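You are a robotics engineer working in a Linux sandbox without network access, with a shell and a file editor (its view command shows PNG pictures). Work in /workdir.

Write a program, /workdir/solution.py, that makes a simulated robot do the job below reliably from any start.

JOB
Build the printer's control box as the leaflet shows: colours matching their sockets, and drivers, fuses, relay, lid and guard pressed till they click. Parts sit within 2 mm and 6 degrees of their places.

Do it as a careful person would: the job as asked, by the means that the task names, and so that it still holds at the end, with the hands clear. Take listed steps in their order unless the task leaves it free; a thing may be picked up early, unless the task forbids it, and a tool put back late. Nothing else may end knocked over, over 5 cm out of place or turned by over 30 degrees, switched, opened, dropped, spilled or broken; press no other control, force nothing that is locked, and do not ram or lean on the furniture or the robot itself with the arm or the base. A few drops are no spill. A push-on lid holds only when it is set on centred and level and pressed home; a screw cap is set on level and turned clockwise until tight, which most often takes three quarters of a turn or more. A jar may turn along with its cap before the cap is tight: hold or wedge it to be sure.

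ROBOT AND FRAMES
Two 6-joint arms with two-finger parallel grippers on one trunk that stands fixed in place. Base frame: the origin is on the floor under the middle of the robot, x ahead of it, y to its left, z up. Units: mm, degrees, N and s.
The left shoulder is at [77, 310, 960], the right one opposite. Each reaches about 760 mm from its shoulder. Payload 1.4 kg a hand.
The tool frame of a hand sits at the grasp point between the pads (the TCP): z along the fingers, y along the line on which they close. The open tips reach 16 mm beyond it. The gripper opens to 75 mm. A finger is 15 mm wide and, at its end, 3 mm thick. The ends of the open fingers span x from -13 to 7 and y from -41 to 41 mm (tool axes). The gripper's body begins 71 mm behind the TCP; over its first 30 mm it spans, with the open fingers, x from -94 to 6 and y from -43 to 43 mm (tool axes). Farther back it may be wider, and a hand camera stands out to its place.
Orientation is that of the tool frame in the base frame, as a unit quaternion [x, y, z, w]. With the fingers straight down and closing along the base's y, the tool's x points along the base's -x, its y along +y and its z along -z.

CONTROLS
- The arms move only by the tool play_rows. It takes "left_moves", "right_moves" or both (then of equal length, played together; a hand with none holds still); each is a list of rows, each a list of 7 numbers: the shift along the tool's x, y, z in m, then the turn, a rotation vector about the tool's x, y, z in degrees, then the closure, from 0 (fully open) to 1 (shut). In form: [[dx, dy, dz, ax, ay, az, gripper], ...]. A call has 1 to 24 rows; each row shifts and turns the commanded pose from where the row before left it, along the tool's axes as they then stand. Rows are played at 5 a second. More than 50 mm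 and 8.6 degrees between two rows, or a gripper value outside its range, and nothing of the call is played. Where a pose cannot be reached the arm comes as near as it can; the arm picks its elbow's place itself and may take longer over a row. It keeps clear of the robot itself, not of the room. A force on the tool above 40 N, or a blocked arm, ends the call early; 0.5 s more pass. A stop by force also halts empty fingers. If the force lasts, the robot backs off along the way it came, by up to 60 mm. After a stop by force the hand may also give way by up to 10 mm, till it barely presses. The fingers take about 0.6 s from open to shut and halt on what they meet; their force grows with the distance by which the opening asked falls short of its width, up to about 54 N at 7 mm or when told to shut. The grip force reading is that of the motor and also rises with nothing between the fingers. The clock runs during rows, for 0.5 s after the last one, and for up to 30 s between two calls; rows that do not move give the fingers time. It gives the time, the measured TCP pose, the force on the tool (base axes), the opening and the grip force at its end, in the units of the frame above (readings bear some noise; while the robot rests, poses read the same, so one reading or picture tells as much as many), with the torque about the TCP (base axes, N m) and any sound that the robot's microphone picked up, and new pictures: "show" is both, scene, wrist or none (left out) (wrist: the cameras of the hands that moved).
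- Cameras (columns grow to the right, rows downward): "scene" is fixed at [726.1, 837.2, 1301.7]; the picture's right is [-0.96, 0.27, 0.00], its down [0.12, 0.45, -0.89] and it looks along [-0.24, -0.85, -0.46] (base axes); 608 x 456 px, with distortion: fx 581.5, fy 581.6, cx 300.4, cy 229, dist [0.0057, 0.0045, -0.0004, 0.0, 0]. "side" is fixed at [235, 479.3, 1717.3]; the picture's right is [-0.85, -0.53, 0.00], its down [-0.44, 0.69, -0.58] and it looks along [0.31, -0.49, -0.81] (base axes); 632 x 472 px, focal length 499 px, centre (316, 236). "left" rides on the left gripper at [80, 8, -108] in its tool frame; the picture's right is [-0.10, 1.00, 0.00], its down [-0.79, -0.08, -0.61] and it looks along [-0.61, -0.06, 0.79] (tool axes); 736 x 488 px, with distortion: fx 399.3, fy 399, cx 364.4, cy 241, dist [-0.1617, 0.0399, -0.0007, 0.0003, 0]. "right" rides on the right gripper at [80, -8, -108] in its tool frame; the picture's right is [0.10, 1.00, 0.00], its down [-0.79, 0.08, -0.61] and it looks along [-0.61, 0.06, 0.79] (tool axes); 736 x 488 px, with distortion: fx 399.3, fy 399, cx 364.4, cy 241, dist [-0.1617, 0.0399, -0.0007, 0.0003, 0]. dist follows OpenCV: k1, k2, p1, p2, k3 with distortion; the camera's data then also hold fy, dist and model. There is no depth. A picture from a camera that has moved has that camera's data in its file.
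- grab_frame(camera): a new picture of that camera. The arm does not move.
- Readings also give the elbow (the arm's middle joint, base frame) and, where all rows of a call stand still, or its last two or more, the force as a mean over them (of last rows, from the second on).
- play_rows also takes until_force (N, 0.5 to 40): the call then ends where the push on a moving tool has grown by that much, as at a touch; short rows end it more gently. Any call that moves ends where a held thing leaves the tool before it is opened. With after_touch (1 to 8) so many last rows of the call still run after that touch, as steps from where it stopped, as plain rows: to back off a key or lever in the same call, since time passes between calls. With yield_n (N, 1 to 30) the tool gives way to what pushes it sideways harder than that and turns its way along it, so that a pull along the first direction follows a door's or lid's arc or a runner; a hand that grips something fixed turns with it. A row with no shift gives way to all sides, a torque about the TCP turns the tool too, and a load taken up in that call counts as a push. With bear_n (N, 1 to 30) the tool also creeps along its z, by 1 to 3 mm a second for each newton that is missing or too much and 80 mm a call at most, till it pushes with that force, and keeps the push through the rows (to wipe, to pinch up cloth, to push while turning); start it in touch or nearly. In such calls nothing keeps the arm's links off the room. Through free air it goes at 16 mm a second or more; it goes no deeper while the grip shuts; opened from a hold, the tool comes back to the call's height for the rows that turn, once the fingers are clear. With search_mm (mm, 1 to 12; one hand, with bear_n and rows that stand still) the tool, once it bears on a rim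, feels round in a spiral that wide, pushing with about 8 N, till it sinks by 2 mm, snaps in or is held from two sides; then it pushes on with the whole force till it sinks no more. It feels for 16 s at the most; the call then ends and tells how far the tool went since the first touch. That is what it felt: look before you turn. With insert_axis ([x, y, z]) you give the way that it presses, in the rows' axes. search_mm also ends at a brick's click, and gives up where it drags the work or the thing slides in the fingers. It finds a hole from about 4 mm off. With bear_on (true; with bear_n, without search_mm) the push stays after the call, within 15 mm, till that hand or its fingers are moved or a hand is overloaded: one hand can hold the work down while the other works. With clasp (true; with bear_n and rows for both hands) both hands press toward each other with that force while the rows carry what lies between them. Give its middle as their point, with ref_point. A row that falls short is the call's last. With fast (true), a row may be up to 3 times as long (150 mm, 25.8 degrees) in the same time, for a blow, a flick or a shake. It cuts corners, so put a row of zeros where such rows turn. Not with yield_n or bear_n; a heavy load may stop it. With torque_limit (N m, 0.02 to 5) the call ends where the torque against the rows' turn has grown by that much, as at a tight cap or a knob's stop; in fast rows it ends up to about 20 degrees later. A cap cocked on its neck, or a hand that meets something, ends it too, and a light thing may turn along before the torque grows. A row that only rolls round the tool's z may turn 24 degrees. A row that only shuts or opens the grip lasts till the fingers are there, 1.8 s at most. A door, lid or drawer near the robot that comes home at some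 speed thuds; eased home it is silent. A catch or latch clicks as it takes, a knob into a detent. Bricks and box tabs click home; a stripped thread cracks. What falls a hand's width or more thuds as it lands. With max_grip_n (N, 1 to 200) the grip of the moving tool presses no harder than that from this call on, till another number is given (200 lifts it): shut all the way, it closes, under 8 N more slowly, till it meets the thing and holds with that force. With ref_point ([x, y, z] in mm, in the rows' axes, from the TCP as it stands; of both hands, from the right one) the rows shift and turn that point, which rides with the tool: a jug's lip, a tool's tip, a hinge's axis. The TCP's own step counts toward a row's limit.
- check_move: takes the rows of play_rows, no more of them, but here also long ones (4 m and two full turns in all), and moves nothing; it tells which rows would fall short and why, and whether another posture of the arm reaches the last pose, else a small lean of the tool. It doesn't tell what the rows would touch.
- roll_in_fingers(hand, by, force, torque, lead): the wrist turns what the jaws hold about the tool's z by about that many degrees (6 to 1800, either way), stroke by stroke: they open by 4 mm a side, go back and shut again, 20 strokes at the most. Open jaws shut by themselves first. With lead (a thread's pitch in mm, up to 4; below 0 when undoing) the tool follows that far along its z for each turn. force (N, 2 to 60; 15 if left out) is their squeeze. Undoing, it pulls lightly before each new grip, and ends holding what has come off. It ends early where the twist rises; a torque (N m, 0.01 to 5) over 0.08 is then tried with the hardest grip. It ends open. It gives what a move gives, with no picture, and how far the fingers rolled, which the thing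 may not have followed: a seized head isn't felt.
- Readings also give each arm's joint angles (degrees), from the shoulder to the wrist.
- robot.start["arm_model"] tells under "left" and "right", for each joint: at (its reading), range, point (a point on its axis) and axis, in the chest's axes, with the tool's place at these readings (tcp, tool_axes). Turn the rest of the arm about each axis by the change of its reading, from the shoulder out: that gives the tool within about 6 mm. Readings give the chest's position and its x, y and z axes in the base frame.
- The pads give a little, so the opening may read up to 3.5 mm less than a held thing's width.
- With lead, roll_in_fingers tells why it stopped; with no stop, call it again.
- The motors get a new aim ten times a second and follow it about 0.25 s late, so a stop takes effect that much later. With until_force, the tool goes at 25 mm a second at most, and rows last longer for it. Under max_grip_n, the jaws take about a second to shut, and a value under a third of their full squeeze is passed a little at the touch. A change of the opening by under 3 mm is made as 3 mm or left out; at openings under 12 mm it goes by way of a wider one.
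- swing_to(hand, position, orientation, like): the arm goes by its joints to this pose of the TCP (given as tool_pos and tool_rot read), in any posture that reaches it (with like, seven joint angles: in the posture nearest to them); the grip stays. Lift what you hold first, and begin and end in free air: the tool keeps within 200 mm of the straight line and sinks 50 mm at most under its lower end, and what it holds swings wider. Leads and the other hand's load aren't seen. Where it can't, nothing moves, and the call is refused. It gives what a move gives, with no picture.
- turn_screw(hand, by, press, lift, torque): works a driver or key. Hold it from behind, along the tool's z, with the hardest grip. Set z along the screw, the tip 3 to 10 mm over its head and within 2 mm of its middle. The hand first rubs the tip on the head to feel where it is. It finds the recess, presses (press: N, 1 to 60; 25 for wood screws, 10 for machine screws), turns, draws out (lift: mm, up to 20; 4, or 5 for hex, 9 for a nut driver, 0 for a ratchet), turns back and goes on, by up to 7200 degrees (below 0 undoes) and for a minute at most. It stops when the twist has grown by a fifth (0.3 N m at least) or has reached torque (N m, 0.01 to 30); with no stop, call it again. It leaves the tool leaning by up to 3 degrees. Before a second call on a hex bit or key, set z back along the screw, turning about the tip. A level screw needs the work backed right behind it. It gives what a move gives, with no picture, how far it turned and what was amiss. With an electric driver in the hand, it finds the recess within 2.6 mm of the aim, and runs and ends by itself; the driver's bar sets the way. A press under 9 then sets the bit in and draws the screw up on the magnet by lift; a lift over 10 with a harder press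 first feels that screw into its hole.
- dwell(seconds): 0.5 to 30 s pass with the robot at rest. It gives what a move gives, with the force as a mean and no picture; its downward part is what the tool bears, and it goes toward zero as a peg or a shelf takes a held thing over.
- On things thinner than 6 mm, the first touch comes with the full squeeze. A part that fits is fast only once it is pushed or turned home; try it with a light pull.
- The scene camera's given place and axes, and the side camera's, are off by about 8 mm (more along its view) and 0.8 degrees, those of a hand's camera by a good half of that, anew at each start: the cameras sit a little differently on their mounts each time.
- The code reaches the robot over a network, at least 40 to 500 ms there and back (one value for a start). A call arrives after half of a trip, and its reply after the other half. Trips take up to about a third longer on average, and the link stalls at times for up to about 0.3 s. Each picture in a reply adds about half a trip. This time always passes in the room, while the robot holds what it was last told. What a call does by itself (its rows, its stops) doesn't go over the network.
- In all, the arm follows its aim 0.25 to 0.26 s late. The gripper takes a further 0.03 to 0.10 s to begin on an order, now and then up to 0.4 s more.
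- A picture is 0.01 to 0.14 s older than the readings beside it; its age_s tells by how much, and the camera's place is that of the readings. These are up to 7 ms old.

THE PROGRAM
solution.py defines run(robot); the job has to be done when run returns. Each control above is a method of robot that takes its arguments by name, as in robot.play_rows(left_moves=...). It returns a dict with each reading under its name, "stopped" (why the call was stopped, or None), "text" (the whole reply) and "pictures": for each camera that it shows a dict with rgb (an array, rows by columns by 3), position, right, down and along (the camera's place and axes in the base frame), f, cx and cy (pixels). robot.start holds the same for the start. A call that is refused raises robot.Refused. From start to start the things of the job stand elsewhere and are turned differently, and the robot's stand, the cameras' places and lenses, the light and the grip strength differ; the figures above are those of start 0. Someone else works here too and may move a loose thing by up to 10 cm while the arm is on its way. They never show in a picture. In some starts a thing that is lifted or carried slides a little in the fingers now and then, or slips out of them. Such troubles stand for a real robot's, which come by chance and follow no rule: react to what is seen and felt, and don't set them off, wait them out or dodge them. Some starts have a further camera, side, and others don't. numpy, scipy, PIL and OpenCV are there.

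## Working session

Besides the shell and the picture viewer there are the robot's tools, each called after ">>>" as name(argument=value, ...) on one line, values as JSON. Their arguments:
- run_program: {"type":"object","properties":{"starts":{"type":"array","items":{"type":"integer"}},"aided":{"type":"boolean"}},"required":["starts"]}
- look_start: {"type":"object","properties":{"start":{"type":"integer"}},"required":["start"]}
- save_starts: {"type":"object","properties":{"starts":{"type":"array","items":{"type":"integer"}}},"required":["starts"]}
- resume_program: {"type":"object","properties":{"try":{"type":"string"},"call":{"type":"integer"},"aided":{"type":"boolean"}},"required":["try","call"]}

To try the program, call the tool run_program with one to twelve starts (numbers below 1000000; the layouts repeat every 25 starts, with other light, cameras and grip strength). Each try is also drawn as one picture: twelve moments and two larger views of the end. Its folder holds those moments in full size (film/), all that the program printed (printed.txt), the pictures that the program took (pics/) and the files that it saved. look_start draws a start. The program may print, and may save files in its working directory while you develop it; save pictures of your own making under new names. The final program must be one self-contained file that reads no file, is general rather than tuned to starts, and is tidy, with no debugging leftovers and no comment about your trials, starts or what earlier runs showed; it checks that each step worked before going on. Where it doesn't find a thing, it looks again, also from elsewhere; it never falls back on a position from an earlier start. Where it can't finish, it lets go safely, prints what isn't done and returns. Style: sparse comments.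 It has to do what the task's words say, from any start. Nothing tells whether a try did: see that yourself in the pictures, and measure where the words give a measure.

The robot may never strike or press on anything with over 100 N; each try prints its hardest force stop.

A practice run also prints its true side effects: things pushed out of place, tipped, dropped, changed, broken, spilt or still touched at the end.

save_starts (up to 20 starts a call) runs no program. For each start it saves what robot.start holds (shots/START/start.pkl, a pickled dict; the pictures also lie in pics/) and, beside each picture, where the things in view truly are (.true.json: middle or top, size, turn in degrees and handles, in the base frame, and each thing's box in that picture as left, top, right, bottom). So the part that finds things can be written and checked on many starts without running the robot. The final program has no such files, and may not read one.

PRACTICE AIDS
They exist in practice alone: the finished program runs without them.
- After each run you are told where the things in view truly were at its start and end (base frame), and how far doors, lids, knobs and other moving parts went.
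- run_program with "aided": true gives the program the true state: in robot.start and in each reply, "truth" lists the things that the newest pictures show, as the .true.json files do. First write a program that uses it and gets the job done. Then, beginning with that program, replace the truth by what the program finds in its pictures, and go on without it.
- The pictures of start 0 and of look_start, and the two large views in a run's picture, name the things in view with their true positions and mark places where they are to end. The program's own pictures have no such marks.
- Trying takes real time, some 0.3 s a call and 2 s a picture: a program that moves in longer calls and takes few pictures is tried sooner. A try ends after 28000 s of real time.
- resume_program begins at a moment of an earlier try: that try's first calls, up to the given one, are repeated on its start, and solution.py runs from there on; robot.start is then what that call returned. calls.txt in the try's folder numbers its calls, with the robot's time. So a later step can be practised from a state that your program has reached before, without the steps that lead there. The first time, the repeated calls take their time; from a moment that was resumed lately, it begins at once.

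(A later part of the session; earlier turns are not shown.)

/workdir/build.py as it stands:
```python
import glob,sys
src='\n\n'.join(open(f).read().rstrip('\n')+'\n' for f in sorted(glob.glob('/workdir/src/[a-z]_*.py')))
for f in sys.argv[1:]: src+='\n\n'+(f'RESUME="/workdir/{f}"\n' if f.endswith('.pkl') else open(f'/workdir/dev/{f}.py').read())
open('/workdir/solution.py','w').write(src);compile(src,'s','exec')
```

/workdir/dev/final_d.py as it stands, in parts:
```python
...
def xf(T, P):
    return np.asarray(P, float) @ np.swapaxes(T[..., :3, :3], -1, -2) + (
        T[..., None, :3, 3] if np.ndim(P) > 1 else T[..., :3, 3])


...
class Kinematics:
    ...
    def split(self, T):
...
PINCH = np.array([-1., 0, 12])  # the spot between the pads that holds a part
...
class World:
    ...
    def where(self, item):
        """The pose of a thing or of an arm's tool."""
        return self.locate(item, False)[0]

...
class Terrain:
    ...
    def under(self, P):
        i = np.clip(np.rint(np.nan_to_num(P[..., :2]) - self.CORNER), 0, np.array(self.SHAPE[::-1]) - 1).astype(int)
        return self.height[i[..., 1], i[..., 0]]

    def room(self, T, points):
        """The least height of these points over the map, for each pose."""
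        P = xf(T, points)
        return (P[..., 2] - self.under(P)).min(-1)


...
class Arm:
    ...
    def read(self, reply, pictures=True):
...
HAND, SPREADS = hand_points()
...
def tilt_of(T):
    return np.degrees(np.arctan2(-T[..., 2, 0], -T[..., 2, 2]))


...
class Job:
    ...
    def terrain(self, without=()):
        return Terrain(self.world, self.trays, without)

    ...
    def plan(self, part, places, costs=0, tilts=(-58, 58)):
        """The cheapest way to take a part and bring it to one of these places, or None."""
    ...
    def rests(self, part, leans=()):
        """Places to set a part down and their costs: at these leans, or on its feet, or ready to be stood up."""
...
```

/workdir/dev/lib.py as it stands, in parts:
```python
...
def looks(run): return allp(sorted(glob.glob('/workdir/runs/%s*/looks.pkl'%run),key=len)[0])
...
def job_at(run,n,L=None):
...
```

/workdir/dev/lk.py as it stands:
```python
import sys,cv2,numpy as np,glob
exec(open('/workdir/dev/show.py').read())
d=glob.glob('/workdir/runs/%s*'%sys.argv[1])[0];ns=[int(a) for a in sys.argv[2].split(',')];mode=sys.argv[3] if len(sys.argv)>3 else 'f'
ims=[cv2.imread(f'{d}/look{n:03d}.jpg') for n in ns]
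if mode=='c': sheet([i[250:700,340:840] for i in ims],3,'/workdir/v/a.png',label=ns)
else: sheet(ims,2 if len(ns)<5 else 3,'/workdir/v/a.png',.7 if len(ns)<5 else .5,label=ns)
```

```bash
cd /workdir && cat > dev/fs.py <<'E'
import sys,glob,re
for run in sys.argv[1:]:
    d=glob.glob('/workdir/runs/%s*'%run)[0]
    C=[l.split() for l in open(d+'/calls.txt') if l[0].isdigit()]
    C=[(int(c[0]),float(c[1]),c[3]) for c in C]
    pics={int(p.split('/')[-1][:3]) for p in glob.glob(d+'/pics/*.png')}
    k=0;s=''
    for i,(n,t,name) in enumerate(C):
        k+=1+(name=='swing_to')
        s+=' %s%.1f%s'%('S' if name=='swing_to' else '',t-C[i-1][1] if i else t,'[%d]\n%d @%.0f:'%(k,n+1,t) if k in pics else '')
    print('==',run,k,max(pics));
    for l in s.split('\n'):
        if l.count('S')>1: print(l)
E
python dev/fs.py 066_start250 066_start254 064_start241 064_start245 064_start246 066_start252
```

```text
== 066_start250 460 465
 S1.4 S1.2 4.8[5]
== 066_start254 550 547
 S1.3 S1.0 5.2[5]
194 @530: 1.0 S0.9 1.5 S0.8 1.9 1.5 1.4 1.5[222]
221 @578: S0.9 1.4 0.9 4.9 5.0 S1.3 1.8 1.5 0.9 2.5 1.7 1.7 1.7 1.7 1.7 1.7 1.7[261]
263 @657: 4.8 S2.9 2.5 0.8 S2.6 2.4 0.9 S2.5 2.5[301]
273 @680: S2.4 2.6 0.9 S1.5 1.9 2.4[310]
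296 @748: S0.8 5.5 1.9 3.7 S1.2[335]
== 064_start241 520 519
 S1.3 S1.1 4.4[5]
140 @433: S1.0 1.8 1.5 0.8 S1.2 0.8 2.0 1.6 1.6 1.6 1.6 1.6[170]
171 @483: 5.3 3.2 3.0 S1.0 1.4 1.4 1.9 2.8 5.5 3.2 S1.1 2.5[205]
197 @542: 3.1 3.2 S0.9 1.5 1.8 2.8 5.3 3.0 S1.0[231]
302 @781: S1.9 1.4 0.8 S1.8 0.9 2.8 1.7[345]
326 @822: S1.9 1.4 1.5 1.4 0.8 S1.7 1.4 1.4 0.8 2.8[375]
== 064_start245 466 473
 S1.4 S1.1 3.3[5]
99 @371: 3.3 S1.2 1.8 1.9 2.9 5.6 3.0 S1.2 1.9 1.4[120]
157 @502: S1.2 1.8 1.6 1.4 1.0 S1.1[179]
190 @566: 3.1 S1.1 1.9 1.5 1.5 1.5 0.9 S1.2[217]
226 @637: 3.0 S1.2 1.9 0.9 S1.2 1.5[254]
342 @894: 3.1 S1.1 1.5 1.9 2.9 4.0 5.7 2.9 S1.1[386]
== 064_start246 428 439
 S1.4 S1.0 3.3[5]
== 066_start252 461 467
 S1.3 S1.0 5.1[5]
68 @262: 6.3 1.1 S0.8 5.2 3.5 3.2 S1.0 1.4 2.2 2.7 4.1 3.5 2.7[91]
239 @619: 1.4 1.4 0.7 S0.9 1.4 0.8 S0.9 1.4[272]
```

```bash
cd /workdir && ls runs/066_start250/pics | sed -n 9,14p; cat runs/066_start250/pics/005_left.json; head -20 runs/066_start250/calls.txt; ls runs/066_start250/film runs/066_start254/film; ls runs/064_start24[156]/film
```

```text
005_left.json
005_left.png
009_right.json
009_right.png
011_right.json
011_right.png
{"position": [279.1, 287.2, 1071.2], "right": [0.1446, 0.9895, 0.0033], "down": [0.7293, -0.1088, 0.6754], "along": [0.6686, -0.0953, -0.7375], "f": 399.3, "cx": 364.4, "cy": 241.0, "fy": 399.0, "dist": [-0.1617, 0.0399, -0.0007, 0.0003, 0], "model": "radial", "age_s": 0.021}1 1.4 s swing_to
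2 2.6 s swing_to
3 7.4 s play_rows
4 11.8 s play_rows
5 18.9 s play_rows
6 19.9 s swing_to
7 25.3 s play_rows
8 29.3 s play_rows
9 33.4 s play_rows
10 39.6 s play_rows
11 48.6 s play_rows
12 50.0 s play_rows
13 51.0 s swing_to
14 56.3 s play_rows
15 67.1 s play_rows
16 78.3 s play_rows
17 89.8 s play_rows
18 101.8 s play_rows
19 107.1 s play_rows
20 113.5 s play_rows
runs/066_start250/film:
00_0s.png
01_33s.png
02_90s.png
03_138s.png
04_207s.png
05_265s.png
06_375s.png
07_469s.png
08_646s.png
09_799s.png
10_1043s.png
11_1114s.png

runs/066_start254/film:
00_0s.png
01_52s.png
02_93s.png
03_151s.png
04_229s.png
05_290s.png
06_408s.png
07_503s.png
08_697s.png
09_964s.png
10_1071s.png
11_1190s.png
runs/064_start241/film:
00_0s.png
01_48s.png
02_89s.png
03_147s.png
04_195s.png
05_279s.png
06_351s.png
07_488s.png
08_607s.png
09_833s.png
10_977s.png
11_1102s.png

runs/064_start245/film:
00_0s.png
01_43s.png
02_83s.png
03_140s.png
04_182s.png
05_269s.png
06_334s.png
07_470s.png
08_583s.png
09_806s.png
10_949s.png
11_1072s.png

runs/064_start246/film:
00_0s.png
01_29s.png
02_92s.png
03_121s.png
04_171s.png
05_223s.png
06_314s.png
07_390s.png
08_482s.png
09_596s.png
10_826s.png
11_966s.png
```

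```bash
cd /workdir && python build.py show hooks && wc -l solution.py
```

```text
2174 solution.py
```

>>> run_program(starts=[241,245,246,250,254])

```text
start 241: the program ran to its end; ended at 1203 s after 545 calls; force stops 0; side effects: none; picture: runs/067_start241/film.png
truly, at the start (base frame, mm): controller case middle [531.0, -108.0, 761.0], turned 86.0 degrees; main board middle [509.0, 107.0, 765.0], turned -89.0 degrees; case fan middle [474.0, -432.0, 759.0], turned -90.0 degrees; stepper driver middle [471.0, 246.0, 765.0], turned -89.0 degrees; stepper driver middle [472.0, 204.0, 765.0], turned -89.0 degrees; stepper driver middle [536.0, 247.0, 765.0], turned -89.0 degrees; stepper driver middle [537.0, 205.0, 765.0], turned -89.0 degrees; blade fuse middle [470.0, 294.0, 764.0], turned -89.0 degrees; blade fuse middle [535.0, 295.0, 764.0], turned -89.0 degrees; relay middle [520.0, -408.0, 762.0], turned 55.0 degrees; case lid middle [519.0, -316.0, 781.0], turned -90.0 degrees; fan guard middle [459.0, -501.0, 758.0], turned -148.0 degrees; lid tray middle [514.0, -394.0, 754.0], turned -90.0 degrees; board tray middle [502.0, 185.0, 755.0], turned -89.0 degrees
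truly, at the end (base frame, mm): controller case middle [451.0, -55.0, 761.0], turned -91.0 degrees; main board middle [451.0, -55.0, 772.0], turned -91.0 degrees; case fan middle [451.0, -55.0, 811.0], turned -1.0 degrees; stepper driver middle [472.0, -67.0, 776.0], turned -91.0 degrees; stepper driver middle [472.0, -43.0, 776.0], turned -90.0 degrees; stepper driver middle [472.0, -91.0, 776.0], turned -91.0 degrees; stepper driver middle [472.0, -19.0, 776.0], turned -91.0 degrees; blade fuse middle [432.0, -17.0, 774.0], turned -91.0 degrees; blade fuse middle [431.0, -35.0, 774.0], turned -91.0 degrees; relay middle [431.0, -87.0, 776.0], turned -91.0 degrees; case lid middle [451.0, -55.0, 795.0], turned -91.0 degrees; fan guard middle [451.0, -55.0, 821.0], turned -91.0 degrees; lid tray middle [514.0, -394.0, 754.0], turned -90.0 degrees; board tray middle [501.0, 185.0, 755.0], turned -88.0 degrees; red lead middle [533.0, -620.0, 752.0]; battery cell middle [660.0, 390.0, 759.0], turned 0.0 degrees
truly, parts that move: brass insert slides from 0 (shut) to 3 (open) mm: 0 at the start, 0 to 0 on the way, 0 at the end; test fan turns from 0 (shut) to 360 (open) degrees: 0 at the start, 0 to 0 on the way, 0 at the end
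The control box is built.
t 1203.0

start 245: the program ran to its end; ended at 1037 s after 410 calls; force stops 0; side effects: none; picture: runs/067_start245/film.png
truly, at the start (base frame, mm): controller case middle [506.0, 56.0, 761.0], turned 158.0 degrees; main board middle [430.0, 250.0, 765.0], turned -87.0 degrees; case fan middle [415.0, -333.0, 759.0], turned 97.0 degrees; stepper driver middle [387.0, 388.0, 765.0], turned -87.0 degrees; stepper driver middle [389.0, 346.0, 765.0], turned -87.0 degrees; stepper driver middle [452.0, 392.0, 765.0], turned -87.0 degrees; stepper driver middle [454.0, 350.0, 765.0], turned -87.0 degrees; blade fuse middle [384.0, 436.0, 764.0], turned -87.0 degrees; blade fuse middle [449.0, 440.0, 764.0], turned -87.0 degrees; relay middle [428.0, -249.0, 762.0], turned -140.0 degrees; case lid middle [430.0, -120.0, 781.0], turned -91.0 degrees; fan guard middle [492.0, -242.0, 758.0], turned 149.0 degrees; red lead middle [433.0, -470.0, 752.0]; green lead middle [433.0, -538.0, 752.0]; board tray middle [420.0, 328.0, 755.0], turned -87.0 degrees; red plug middle [524.0, -453.0, 755.0], turned 1.0 degrees
truly, at the end (base frame, mm): controller case middle [363.0, 50.0, 761.0], turned -91.0 degrees; main board middle [362.0, 50.0, 772.0], turned -91.0 degrees; case fan middle [363.0, 50.0, 811.0], turned 179.0 degrees; stepper driver middle [383.0, 38.0, 776.0], turned -91.0 degrees; stepper driver middle [383.0, 14.0, 776.0], turned -91.0 degrees; stepper driver middle [384.0, 86.0, 776.0], turned -91.0 degrees; stepper driver middle [384.0, 62.0, 776.0], turned -91.0 degrees; blade fuse middle [343.0, 88.0, 774.0], turned -91.0 degrees; blade fuse middle [343.0, 70.0, 774.0], turned -91.0 degrees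; relay middle [342.0, 18.0, 776.0], turned 89.0 degrees; case lid middle [363.0, 50.0, 795.0], turned -91.0 degrees; fan guard middle [363.0, 50.0, 821.0], turned 179.0 degrees; board tray middle [419.0, 328.0, 755.0], turned -86.0 degrees; red lead middle [433.0, -470.0, 752.0]; green lead middle [433.0, -538.0, 752.0]; red plug middle [524.0, -453.0, 755.0], turned 1.0 degrees
truly, parts that move: brass insert slides from 0 (shut) to 3 (open) mm: 0 at the start, 0 to 0 on the way, 0 at the end; test fan turns from 0 (shut) to 360 (open) degrees: 0 at the start, 0 to 0 on the way, 0 at the end
The control box is built.
t 1036.7

start 246: the program ran to its end; ended at 823 s after 291 calls; force stops 0; side effects: none; picture: runs/067_start246/film.png
truly, at the start (base frame, mm): controller case middle [438.0, 4.0, 761.0], turned 96.0 degrees; main board middle [443.0, 222.0, 765.0], turned -89.0 degrees; case fan middle [363.0, -398.0, 759.0], turned 142.0 degrees; stepper driver middle [407.0, 361.0, 765.0], turned -89.0 degrees; stepper driver middle [407.0, 319.0, 765.0], turned -89.0 degrees; stepper driver middle [472.0, 362.0, 765.0], turned -89.0 degrees; stepper driver middle [472.0, 320.0, 765.0], turned -89.0 degrees; blade fuse middle [406.0, 409.0, 764.0], turned -89.0 degrees; blade fuse middle [471.0, 410.0, 764.0], turned -89.0 degrees; relay middle [529.0, -366.0, 758.0], turned 84.0 degrees; case lid middle [381.0, -226.0, 781.0], turned -78.0 degrees; fan guard middle [434.0, -377.0, 758.0], turned -24.0 degrees; board tray middle [437.0, 300.0, 755.0], turned -89.0 degrees; red lead middle [433.0, -520.0, 752.0]; green lead middle [433.0, -588.0, 752.0]; lid tray middle [400.0, -265.0, 754.0], turned -91.0 degrees
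truly, at the end (base frame, mm): controller case middle [380.0, 16.0, 761.0], turned -114.0 degrees; main board middle [379.0, 16.0, 772.0], turned -114.0 degrees; case fan middle [363.0, -398.0, 759.0], turned 142.0 degrees; stepper driver middle [404.0, 18.0, 776.0], turned -114.0 degrees; stepper driver middle [384.0, -25.0, 776.0], turned -114.0 degrees; stepper driver middle [413.0, 40.0, 776.0], turned -115.0 degrees; stepper driver middle [393.0, -4.0, 776.0], turned -114.0 degrees; blade fuse middle [377.0, 59.0, 774.0], turned -114.0 degrees; blade fuse middle [369.0, 42.0, 774.0], turned -114.0 degrees; relay middle [434.0, -182.0, 762.0], turned -148.0 degrees; case lid middle [382.0, -233.0, 781.0], turned -80.0 degrees; fan guard middle [434.0, -377.0, 758.0], turned -24.0 degrees; board tray middle [437.0, 300.0, 755.0], turned -89.0 degrees; lid tray middle [400.0, -265.0, 754.0], turned -91.0 degrees; red lead middle [433.0, -520.0, 752.0]; green lead middle [433.0, -588.0, 752.0]
truly, parts that move: brass insert slides from 0 (shut) to 3 (open) mm: 0 at the start, 0 to 0 on the way, 0 at the end
Again with the board: the left arm was stopped: stopped in row 6 (left hand): the held thing left the tool; the commanded pose is now the measured one.
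Again with the relay: the relay is not where it was.
Again with the relay: the relay cannot be moved from where it seems to be.
Again with the relay: the relay cannot be moved from where it seems to be.
Again with the relay: the relay cannot be moved from where it seems to be.
Again with the relay: the relay cannot be moved from where it seems to be.
Again with the relay: the relay cannot be moved from where it seems to be.
Again with the relay: the relay cannot be moved from where it seems to be.
Again with the relay: the relay cannot be moved from where it seems to be.
Stopped: too many mishaps with the relay.
Not done: relay, lid, fan, guard
t 822.9

start 250: the program ran to its end; ended at 1123 s after 415 calls; force stops 0; side effects: none; picture: runs/067_start250/film.png
truly, at the start (base frame, mm): controller case middle [602.0, -51.0, 761.0], turned -179.0 degrees; main board middle [539.0, 133.0, 765.0], turned -90.0 degrees; case fan middle [564.0, -421.0, 759.0], turned -38.0 degrees; stepper driver middle [505.0, 273.0, 765.0], turned -90.0 degrees; stepper driver middle [505.0, 231.0, 765.0], turned -90.0 degrees; stepper driver middle [570.0, 273.0, 765.0], turned -90.0 degrees; stepper driver middle [570.0, 231.0, 765.0], turned -90.0 degrees; blade fuse middle [506.0, 321.0, 764.0], turned -90.0 degrees; blade fuse middle [571.0, 321.0, 764.0], turned -90.0 degrees; relay middle [524.0, -511.0, 758.0], turned -102.0 degrees; case lid middle [529.0, -210.0, 781.0], turned -91.0 degrees; fan guard middle [560.0, -313.0, 758.0], turned -135.0 degrees; lid tray middle [523.0, -288.0, 754.0], turned -91.0 degrees; board tray middle [535.0, 211.0, 755.0], turned -90.0 degrees
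truly, at the end (base frame, mm): controller case middle [469.0, -34.0, 761.0], turned -91.0 degrees; main board middle [469.0, -34.0, 772.0], turned -90.0 degrees; case fan middle [469.0, -34.0, 811.0], turned -90.0 degrees; stepper driver middle [490.0, -46.0, 776.0], turned -90.0 degrees; stepper driver middle [490.0, -22.0, 776.0], turned -90.0 degrees; stepper driver middle [490.0, -70.0, 776.0], turned -91.0 degrees; stepper driver middle [490.0, 2.0, 776.0], turned -91.0 degrees; blade fuse middle [449.0, 4.0, 774.0], turned -90.0 degrees; blade fuse middle [449.0, -14.0, 774.0], turned -91.0 degrees; relay middle [448.0, -66.0, 776.0], turned -90.0 degrees; case lid middle [469.0, -34.0, 795.0], turned -91.0 degrees; fan guard middle [469.0, -34.0, 821.0], turned 179.0 degrees; lid tray middle [523.0, -288.0, 754.0], turned -91.0 degrees; board tray middle [534.0, 211.0, 755.0], turned -90.0 degrees; red lead middle [533.0, -570.0, 752.0]; green lead middle [533.0, -638.0, 752.0]
truly, parts that move: brass insert slides from 0 (shut) to 3 (open) mm: 0 at the start, 0 to 0 on the way, 0 at the end
The control box is built.
t 1123.3

start 254: the program ran to its end; ended at 1038 s after 431 calls; force stops 0; side effects: none; picture: runs/067_start254/film.png
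truly, at the start (base frame, mm): controller case middle [611.0, -3.0, 761.0], turned 172.0 degrees; main board middle [533.0, 196.0, 765.0], turned -86.0 degrees; case fan middle [466.0, -396.0, 759.0], turned -164.0 degrees; stepper driver middle [489.0, 333.0, 765.0], turned -86.0 degrees; stepper driver middle [492.0, 291.0, 765.0], turned -86.0 degrees; stepper driver middle [554.0, 338.0, 765.0], turned -86.0 degrees; stepper driver middle [557.0, 296.0, 765.0], turned -86.0 degrees; blade fuse middle [486.0, 381.0, 764.0], turned -86.0 degrees; blade fuse middle [551.0, 385.0, 764.0], turned -86.0 degrees; relay middle [631.0, -351.0, 758.0], turned -66.0 degrees; case lid middle [510.0, -206.0, 781.0], turned -89.0 degrees; fan guard middle [548.0, -321.0, 758.0], turned -89.0 degrees; lid tray middle [507.0, -284.0, 754.0], turned -89.0 degrees; board tray middle [523.0, 273.0, 755.0], turned -86.0 degrees
truly, at the end (base frame, mm): controller case middle [457.0, 23.0, 761.0], turned -89.0 degrees; main board middle [457.0, 23.0, 772.0], turned -89.0 degrees; case fan middle [457.0, 23.0, 811.0], turned -179.0 degrees; stepper driver middle [477.0, 36.0, 776.0], turned -89.0 degrees; stepper driver middle [477.0, 60.0, 776.0], turned -89.0 degrees; stepper driver middle [478.0, 12.0, 777.0], turned -89.0 degrees; stepper driver middle [479.0, -12.0, 776.0], turned -89.0 degrees; blade fuse middle [436.0, 61.0, 774.0], turned -89.0 degrees; blade fuse middle [437.0, 43.0, 774.0], turned -89.0 degrees; relay middle [437.0, -9.0, 776.0], turned 91.0 degrees; case lid middle [457.0, 23.0, 795.0], turned -89.0 degrees; fan guard middle [457.0, 23.0, 821.0], turned -89.0 degrees; lid tray middle [507.0, -284.0, 754.0], turned -89.0 degrees; board tray middle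 [523.0, 273.0, 755.0], turned -86.0 degrees; red lead middle [533.0, -520.0, 752.0]; green lead middle [533.0, -588.0, 752.0]
truly, parts that move: brass insert slides from 0 (shut) to 3 (open) mm: 0 at the start, 0 to 0 on the way, 0 at the end
The control box is built.
t 1038.0
```

```bash
cd /workdir && cp dev/final_d.py solution.py && grep -n -E "PLAN|TROUBLE|took|set |ident relay|>>" runs/067_start246/log.txt | sed -n '/yellow fuse/,$p' | cut -c1-200 | head -60
```

```text
215: 615.3 PLAN yellow fuse left w 6.3 tilt 6 6 [-13.  45.  86.  39.  91. -12.] [40. 40. 93. 38. 92. 16.] to [367.  53. 765.] yaw 68 up 1.00 cpu 0.0
221: 639.7  took yellow fuse 5.3 [-0.03  0.27 -0.4  -0.21  0.19  0.03]
238: 668.6    >> ['heard: snap']
242: 674.6 PLAN relay None 2 cpu 0.1
243: 674.6 PLAN relay right w 19.0 tilt -18 57 [-20.  67.  52.  69.  72.  79.] [ 18.  31. 146. -50.  94.   6.] to [ 456. -169.  755.] yaw -165 up 0.97 cpu 1.3
249: 708.0  took relay 17.6 [-0.14  0.17  0.    0.1   0.41  0.08]
254: 729.1 TROUBLE the relay is not where it was
257: 740.2   ident relay [ 443. -169.  765.] lead 15  yaw 9 up [1. 0. 0.] cpu 2.4
259: 740.2 PLAN relay None 2 cpu 0.1
260: 740.2 PLAN relay None 19968 cpu 0.1
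261: 740.2 TROUBLE the relay cannot be moved from where it seems to be
264: 753.0   ident relay [ 444. -169.  765.] lead 16  yaw 10 up [1. 0. 0.] cpu 2.3
266: 753.0 PLAN relay None 2 cpu 0.1
267: 753.0 PLAN relay None 19968 cpu 0.1
268: 753.0 TROUBLE the relay cannot be moved from where it seems to be
271: 765.0   ident relay [ 444. -169.  765.] lead 16  yaw 10 up [1. 0. 0.] cpu 2.4
273: 765.0 PLAN relay None 2 cpu 0.1
274: 765.0 PLAN relay None 19968 cpu 0.1
275: 765.0 TROUBLE the relay cannot be moved from where it seems to be
278: 777.1   ident relay [ 444. -169.  765.] lead 17  yaw 8 up [1.  0.1 0. ] cpu 2.5
280: 777.1 PLAN relay None 2 cpu 0.1
281: 777.1 PLAN relay None 19968 cpu 0.1
282: 777.1 TROUBLE the relay cannot be moved from where it seems to be
285: 789.3   ident relay [ 444. -169.  765.] lead 18  yaw 10 up [1. 0. 0.] cpu 2.3
287: 789.3 PLAN relay None 2 cpu 0.1
288: 789.3 PLAN relay None 19968 cpu 0.1
289: 789.3 TROUBLE the relay cannot be moved from where it seems to be
292: 801.3   ident relay [ 444. -169.  765.] lead 16  yaw 9 up [1.  0.1 0. ] cpu 2.3
294: 801.3 PLAN relay None 2 cpu 0.1
295: 801.3 PLAN relay None 19968 cpu 0.1
296: 801.3 TROUBLE the relay cannot be moved from where it seems to be
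299: 813.3   ident relay [ 444. -169.  765.] lead 16  yaw 10 up [1. 0. 0.] cpu 2.4
301: 813.3 PLAN relay None 2 cpu 0.1
302: 813.3 PLAN relay None 19968 cpu 0.1
303: 813.3 TROUBLE the relay cannot be moved from where it seems to be
```

View /workdir/runs/067_start246/film.png

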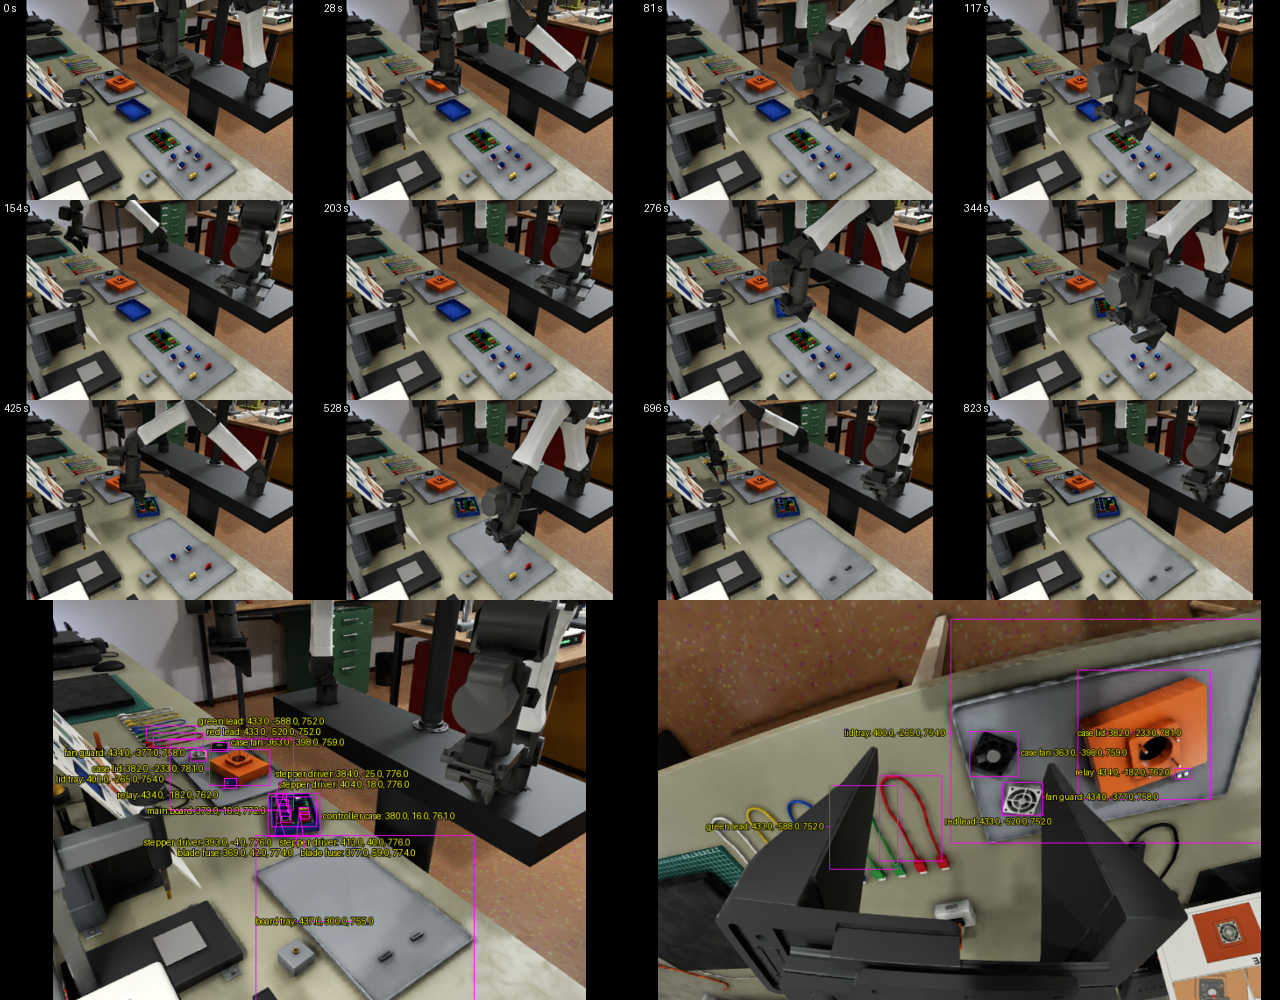

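```bash
cd /workdir && sed -n 240,260p runs/067_start246/log.txt | cut -c1-200; n=$(sed -n 249,257p runs/067_start246/log.txt | grep -o 'look[0-9]*' | sed 's/look0*//' | paste -sd,); echo $n; rm -f v/a.png; python dev/lk.py 067_start246 $n; grep -h -E "PLAN relay (right|left)|set relay|TROUBLE the relay" runs/0[45]*/log.txt runs/06*/log.txt | cut -c1-170 | grep -B1 -A1 -E "TROUBLE" | head -60
```

```text
 674.6   look097 l board 0.59,s0 n421; yellow fuse 0.84,s1 n46
 674.6 HOME yellow fuse [ 0.01 -0.14  0.11  0.07  0.08  0.02]
 674.6 PLAN relay None 2 cpu 0.1
 674.6 PLAN relay right w 19.0 tilt -18 57 [-20.  67.  52.  69.  72.  79.] [ 18.  31. 146. -50.  94.   6.] to [ 456. -169.  755.] yaw -165 up 0.97 cpu 1.3
 689.1   look098 r relay 0.79,s1 n89
 692.7   look099 r relay 0.62,s2 n109
 695.9   look100 r relay 0.68,s1 n119
 703.3   creep True 4
 708.0   look101 r relay 0.70,s2 n97
 708.0  took relay 17.6 [-0.14  0.17  0.    0.1   0.41  0.08]
 716.6   look102 r relay -
 721.0   creep True 0
 722.9   sink [119.3  164.35  -6.08] [-1.79 -0.57  5.2 ]
 729.1   look103 r relay NO 0.33,s6/0.45,s7/0.68,s10 n21
 729.1 TROUBLE the relay is not where it was
 736.4   look104 r 
 740.2   look105 r 
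 740.2   ident relay [ 443. -169.  765.] lead 15  yaw 9 up [1. 0. 0.] cpu 2.4
 740.2 SEARCHED 8s cpu 4
 740.2 PLAN relay None 2 cpu 0.1
 740.2 PLAN relay None 19968 cpu 0.1
102,103,104,105
 662.3 PLAN relay right w 22.5 tilt 6 6 [-18.  47.  86.  46.  84. -89.] [-9. 56. 69. 54. 96. 82.] to [ 540. -353.  762.] yaw 0 up 0.00 cpu 0.7
 726.7 TROUBLE the relay is not where it was
 738.8 PLAN relay right w 22.5 tilt 5 6 [ -9.  45.  90.  46.  96. 104.] [ -3.  55.  70.  54.  85. -92.] to [ 540. -353.  762.] yaw 0 up 0.00 cpu 0.7
 757.5 TROUBLE the relay is not where it was
 786.9 PLAN relay right w 15.2 tilt -19 42 [-20.  47.  92.  40.  72.  94.] [ 43.  69.  49.  30.  62. -37.] to [464. 148. 774.] yaw 180 up -0.50 cpu 1.7
 831.2 TROUBLE the relay is not where it was
 836.7 PLAN relay right w 15.2 tilt 41 40 [ 44.  67.  36.  45.  62. -37.] [ 46.  68.  49.  25.  71. -22.] to [464. 168. 774.] yaw 165 up -0.50 cpu 0.0
--
 648.4 PLAN relay right w 19.0 tilt -18 57 [-20.  67.  52.  69.  72.  77.] [ 18.  31. 146. -50.  94.   6.] to [ 456. -168.  755.] yaw -165 up 0.97 cpu 1.4
 703.6 TROUBLE the relay is not where it was
 714.1 PLAN relay right w 22.5 tilt 7 6 [ 18.  48.  84.  47.  84. -49.] [13. 46. 88. 49. 95. 93.] to [ 471. -162.  762.] yaw 15 up 0.00 cpu 0.9
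 727.0 TROUBLE the relay is not where it was
 739.3 PLAN relay right w 22.5 tilt 6 6 [ 15.  49.  82.  49.  84. -53.] [13. 46. 88. 50. 95. 93.] to [ 472. -161.  762.] yaw 15 up 0.00 cpu 0.6
--
 642.9 PLAN relay right w 22.5 tilt 25 24 [-25.  65.  52.  35.  96.   5.] [-18.  48.  82.  49. 116.  98.] to [ 460. -492.  762.] yaw -30 up 0.00 cpu 0.1
 660.6 TROUBLE the relay is not where it was
 672.4 PLAN relay right w 22.5 tilt 34 33 [-18.  77.  32.  36. 102.  12.] [-12.  45.  90.  41. 126.  89.] to [ 461. -469.  762.] yaw -15 up 0.00 cpu 0.1
--
 631.5 PLAN relay right w 22.5 tilt 7 6 [-20.  61.  57.  58.  95.  82.] [ 20.  42.  92.  43.  82. -87.] to [ 471. -184.  762.] yaw 15 up 0.00 cpu 0.4
 668.6 TROUBLE the relay is not where it was
 681.1 PLAN relay right w 22.5 tilt 5 6 [-14.  60.  61.  56.  84. -94.] [16. 43. 90. 43. 94. 88.] to [ 470. -164.  762.] yaw 15 up 0.00 cpu 0.4
--
 637.0 PLAN relay right w 22.5 tilt 7 6 [-17.  44.  92.  41.  96.  63.] [ 35.  45.  90.  45.  84. -83.] to [420. -64. 762.] yaw 30 up 0.00 cpu 0.5
 652.5 TROUBLE the relay is not where it was
 665.2 PLAN relay right w 22.5 tilt 7 6 [-17.  50.  81.  46.  96.  63.] [ 23.  45.  89.  45.  84. -81.] to [ 464. -145.  762.] yaw 15 up 0.00 cpu 0.7
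--
 808.9 PLAN relay right w 22.5 tilt 7 6 [-27.  56.  68.  47.  84. -32.] [-22.  36. 106.  35.  94.  84.] to [ 428. -423.  761.] yaw -15 up 0.00 cpu 0.6
 826.4 TROUBLE the relay is not where it was
 838.4 PLAN relay right w 19.0 tilt -6 -6 [ -16.   64.   55.   55.   94. -105.] [-17.  48.  85.  50.  89.  -1.] to [ 428. -423.  761.] yaw -15 up 0.00 cpu 0.6
--
 674.6 PLAN relay right w 19.0 tilt -18 57 [-20.  67.  52.  69.  72.  79.] [ 18.  31. 146. -50.  94.   6.] to [ 456. -169.  755.] yaw -165 up 0.97 cpu 1.3
 729.1 TROUBLE the relay is not where it was
 740.2 TROUBLE the relay cannot be moved from where it seems to be
 753.0 TROUBLE the relay cannot be moved from where it seems to be
 765.0 TROUBLE the relay cannot be moved from where it seems to be
 777.1 TROUBLE the relay cannot be moved from where it seems to be
 789.3 TROUBLE the relay cannot be moved from where it seems to be
 801.3 TROUBLE the relay cannot be moved from where it seems to be
 813.3 TROUBLE the relay cannot be moved from where it seems to be
 779.6 PLAN relay right w 19.0 tilt 48 -36 [-12.  63.  62.  52. 137.  86.] [-21.  61.  72.  60.  54.  63.] to [ 480. -313.  755.] yaw -90 up 0.99 cpu 1.2
```

View /workdir/v/a.png

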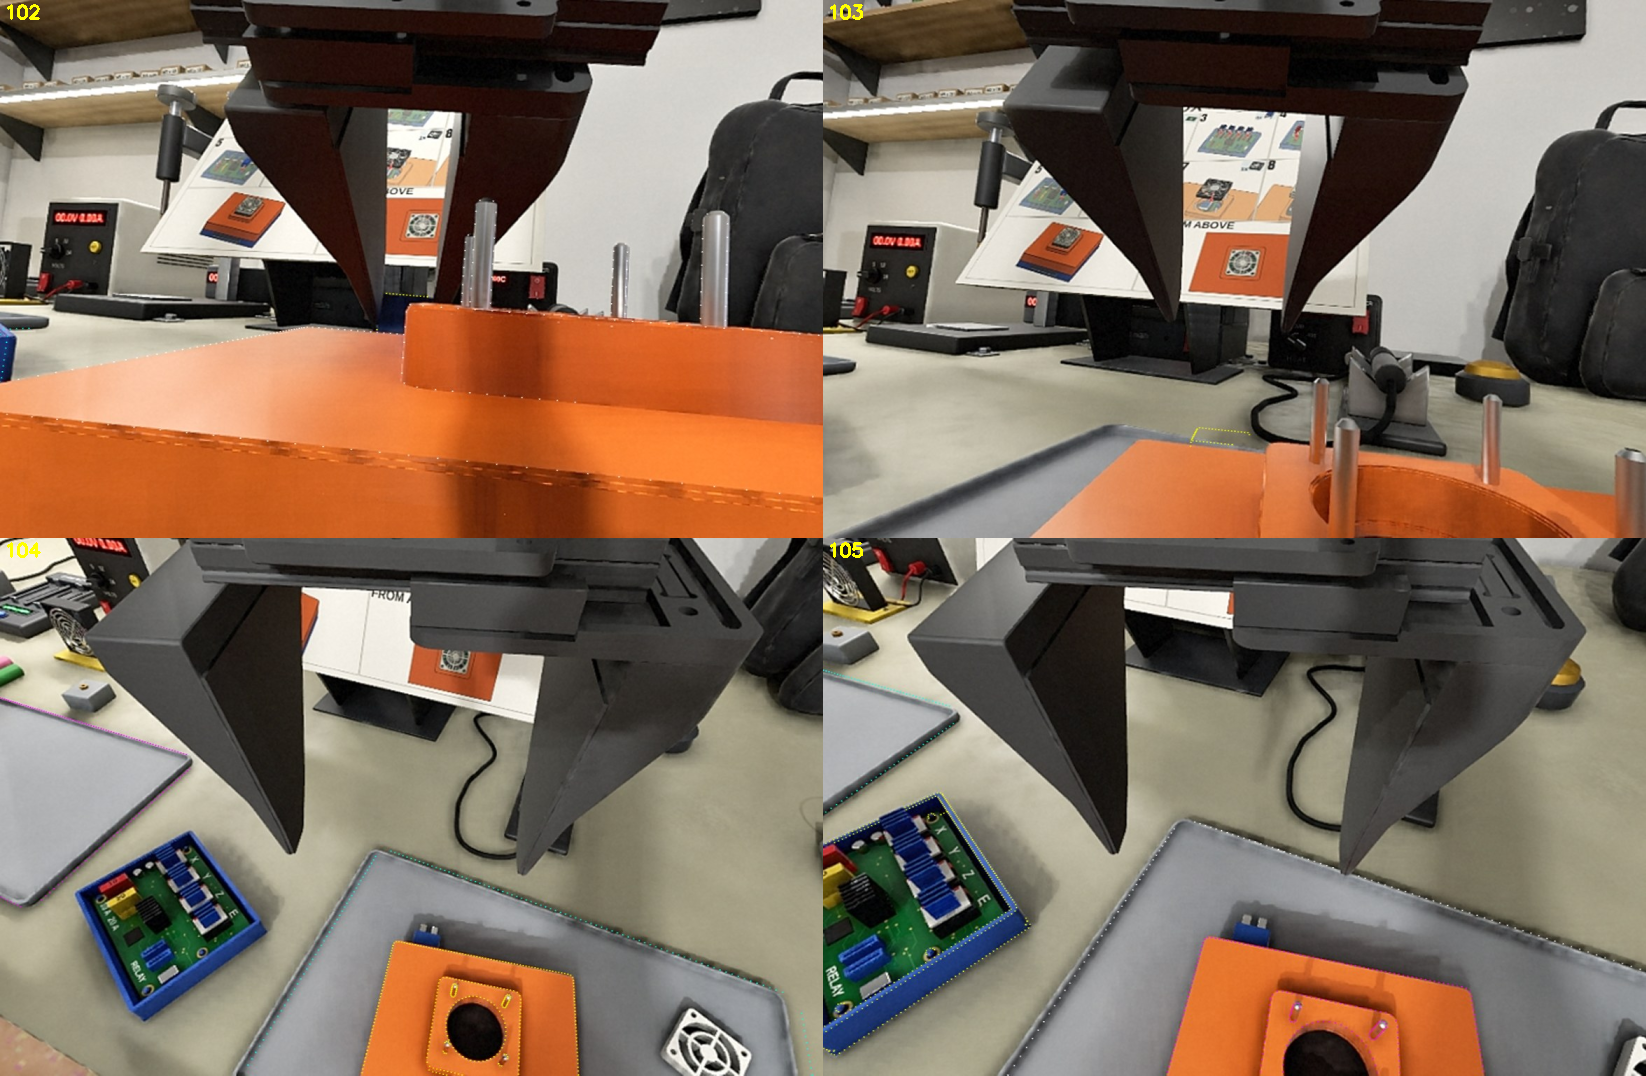

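```bash
cd /workdir && cat dev/core.py; cat > dev/t80.py <<'E'
exec(open('/workdir/dev/lib.py').read())
L=looks('067_start246')
j,a,v=job_at('067_start246',97,L);w=j.world;r=j.relay
j.holders=[]
pl=j.plan(r,*j.rests(r));T=pl.place@pl.grasp
print(pl.arm.name,tilt_of(w.where(r)@pl.grasp),tilt_of(T),pl.place[:3,3],pl.place[2,2])
ter=j.terrain([r]);P=xf(T,HAND+SPREADS*25);room=P[:,2]-ter.under(P)
for k in np.argsort(room)[:8]: print(HAND[k].round(),room[k].round(1),P[k].round())
for z in (-57,-80): 
    i=HAND[:,2]<=z;print(z,room[i].min(),HAND[i][room[i].argmin()])
print('sight',ter.room(T[None],np.linspace(pl.arm.mount[:3,3],PINCH,24)[:-2]))
for n in (101,102,103,104,105): print(n,L[n]['things']['lid'][0][:3,3],L[n]['cam'][:3,3])
E
python dev/t80.py
```

```text
import glob,pickle,sys,time,json
for _f in sorted(glob.glob('/workdir/src/[a-z]_*.py')): exec(compile(open(_f).read(),_f,'exec'))
np.set_printoptions(precision=2,suppress=True,linewidth=170)
exec(open('/workdir/dev/show.py').read())Traceback (most recent call last):
  File "/workdir/dev/t80.py", line 5, in <module>
    pl=j.plan(r,*j.rests(r));T=pl.place@pl.grasp
                 ~~~~~~~^^^
  File "/workdir/src/g_job.py", line 297, in rests
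    spots = np.vstack([xf(self.world.where(tray), grid) for tray in self.trays])
                          ~~~~~~~~~~~~~~~~^^^^^^
  File "/workdir/src/d_world.py", line 77, in where
    return self.locate(item, False)[0]
           ~~~~~~~~~~~^^^^^^^^^^^^^
  File "/workdir/src/d_world.py", line 72, in locate
    G[:, item.slot] += adjoint(base @ pose(item.T[:3, 3]))
                                           ~~~~~~^^^^^^^
TypeError: 'NoneType' object is not subscriptable
```

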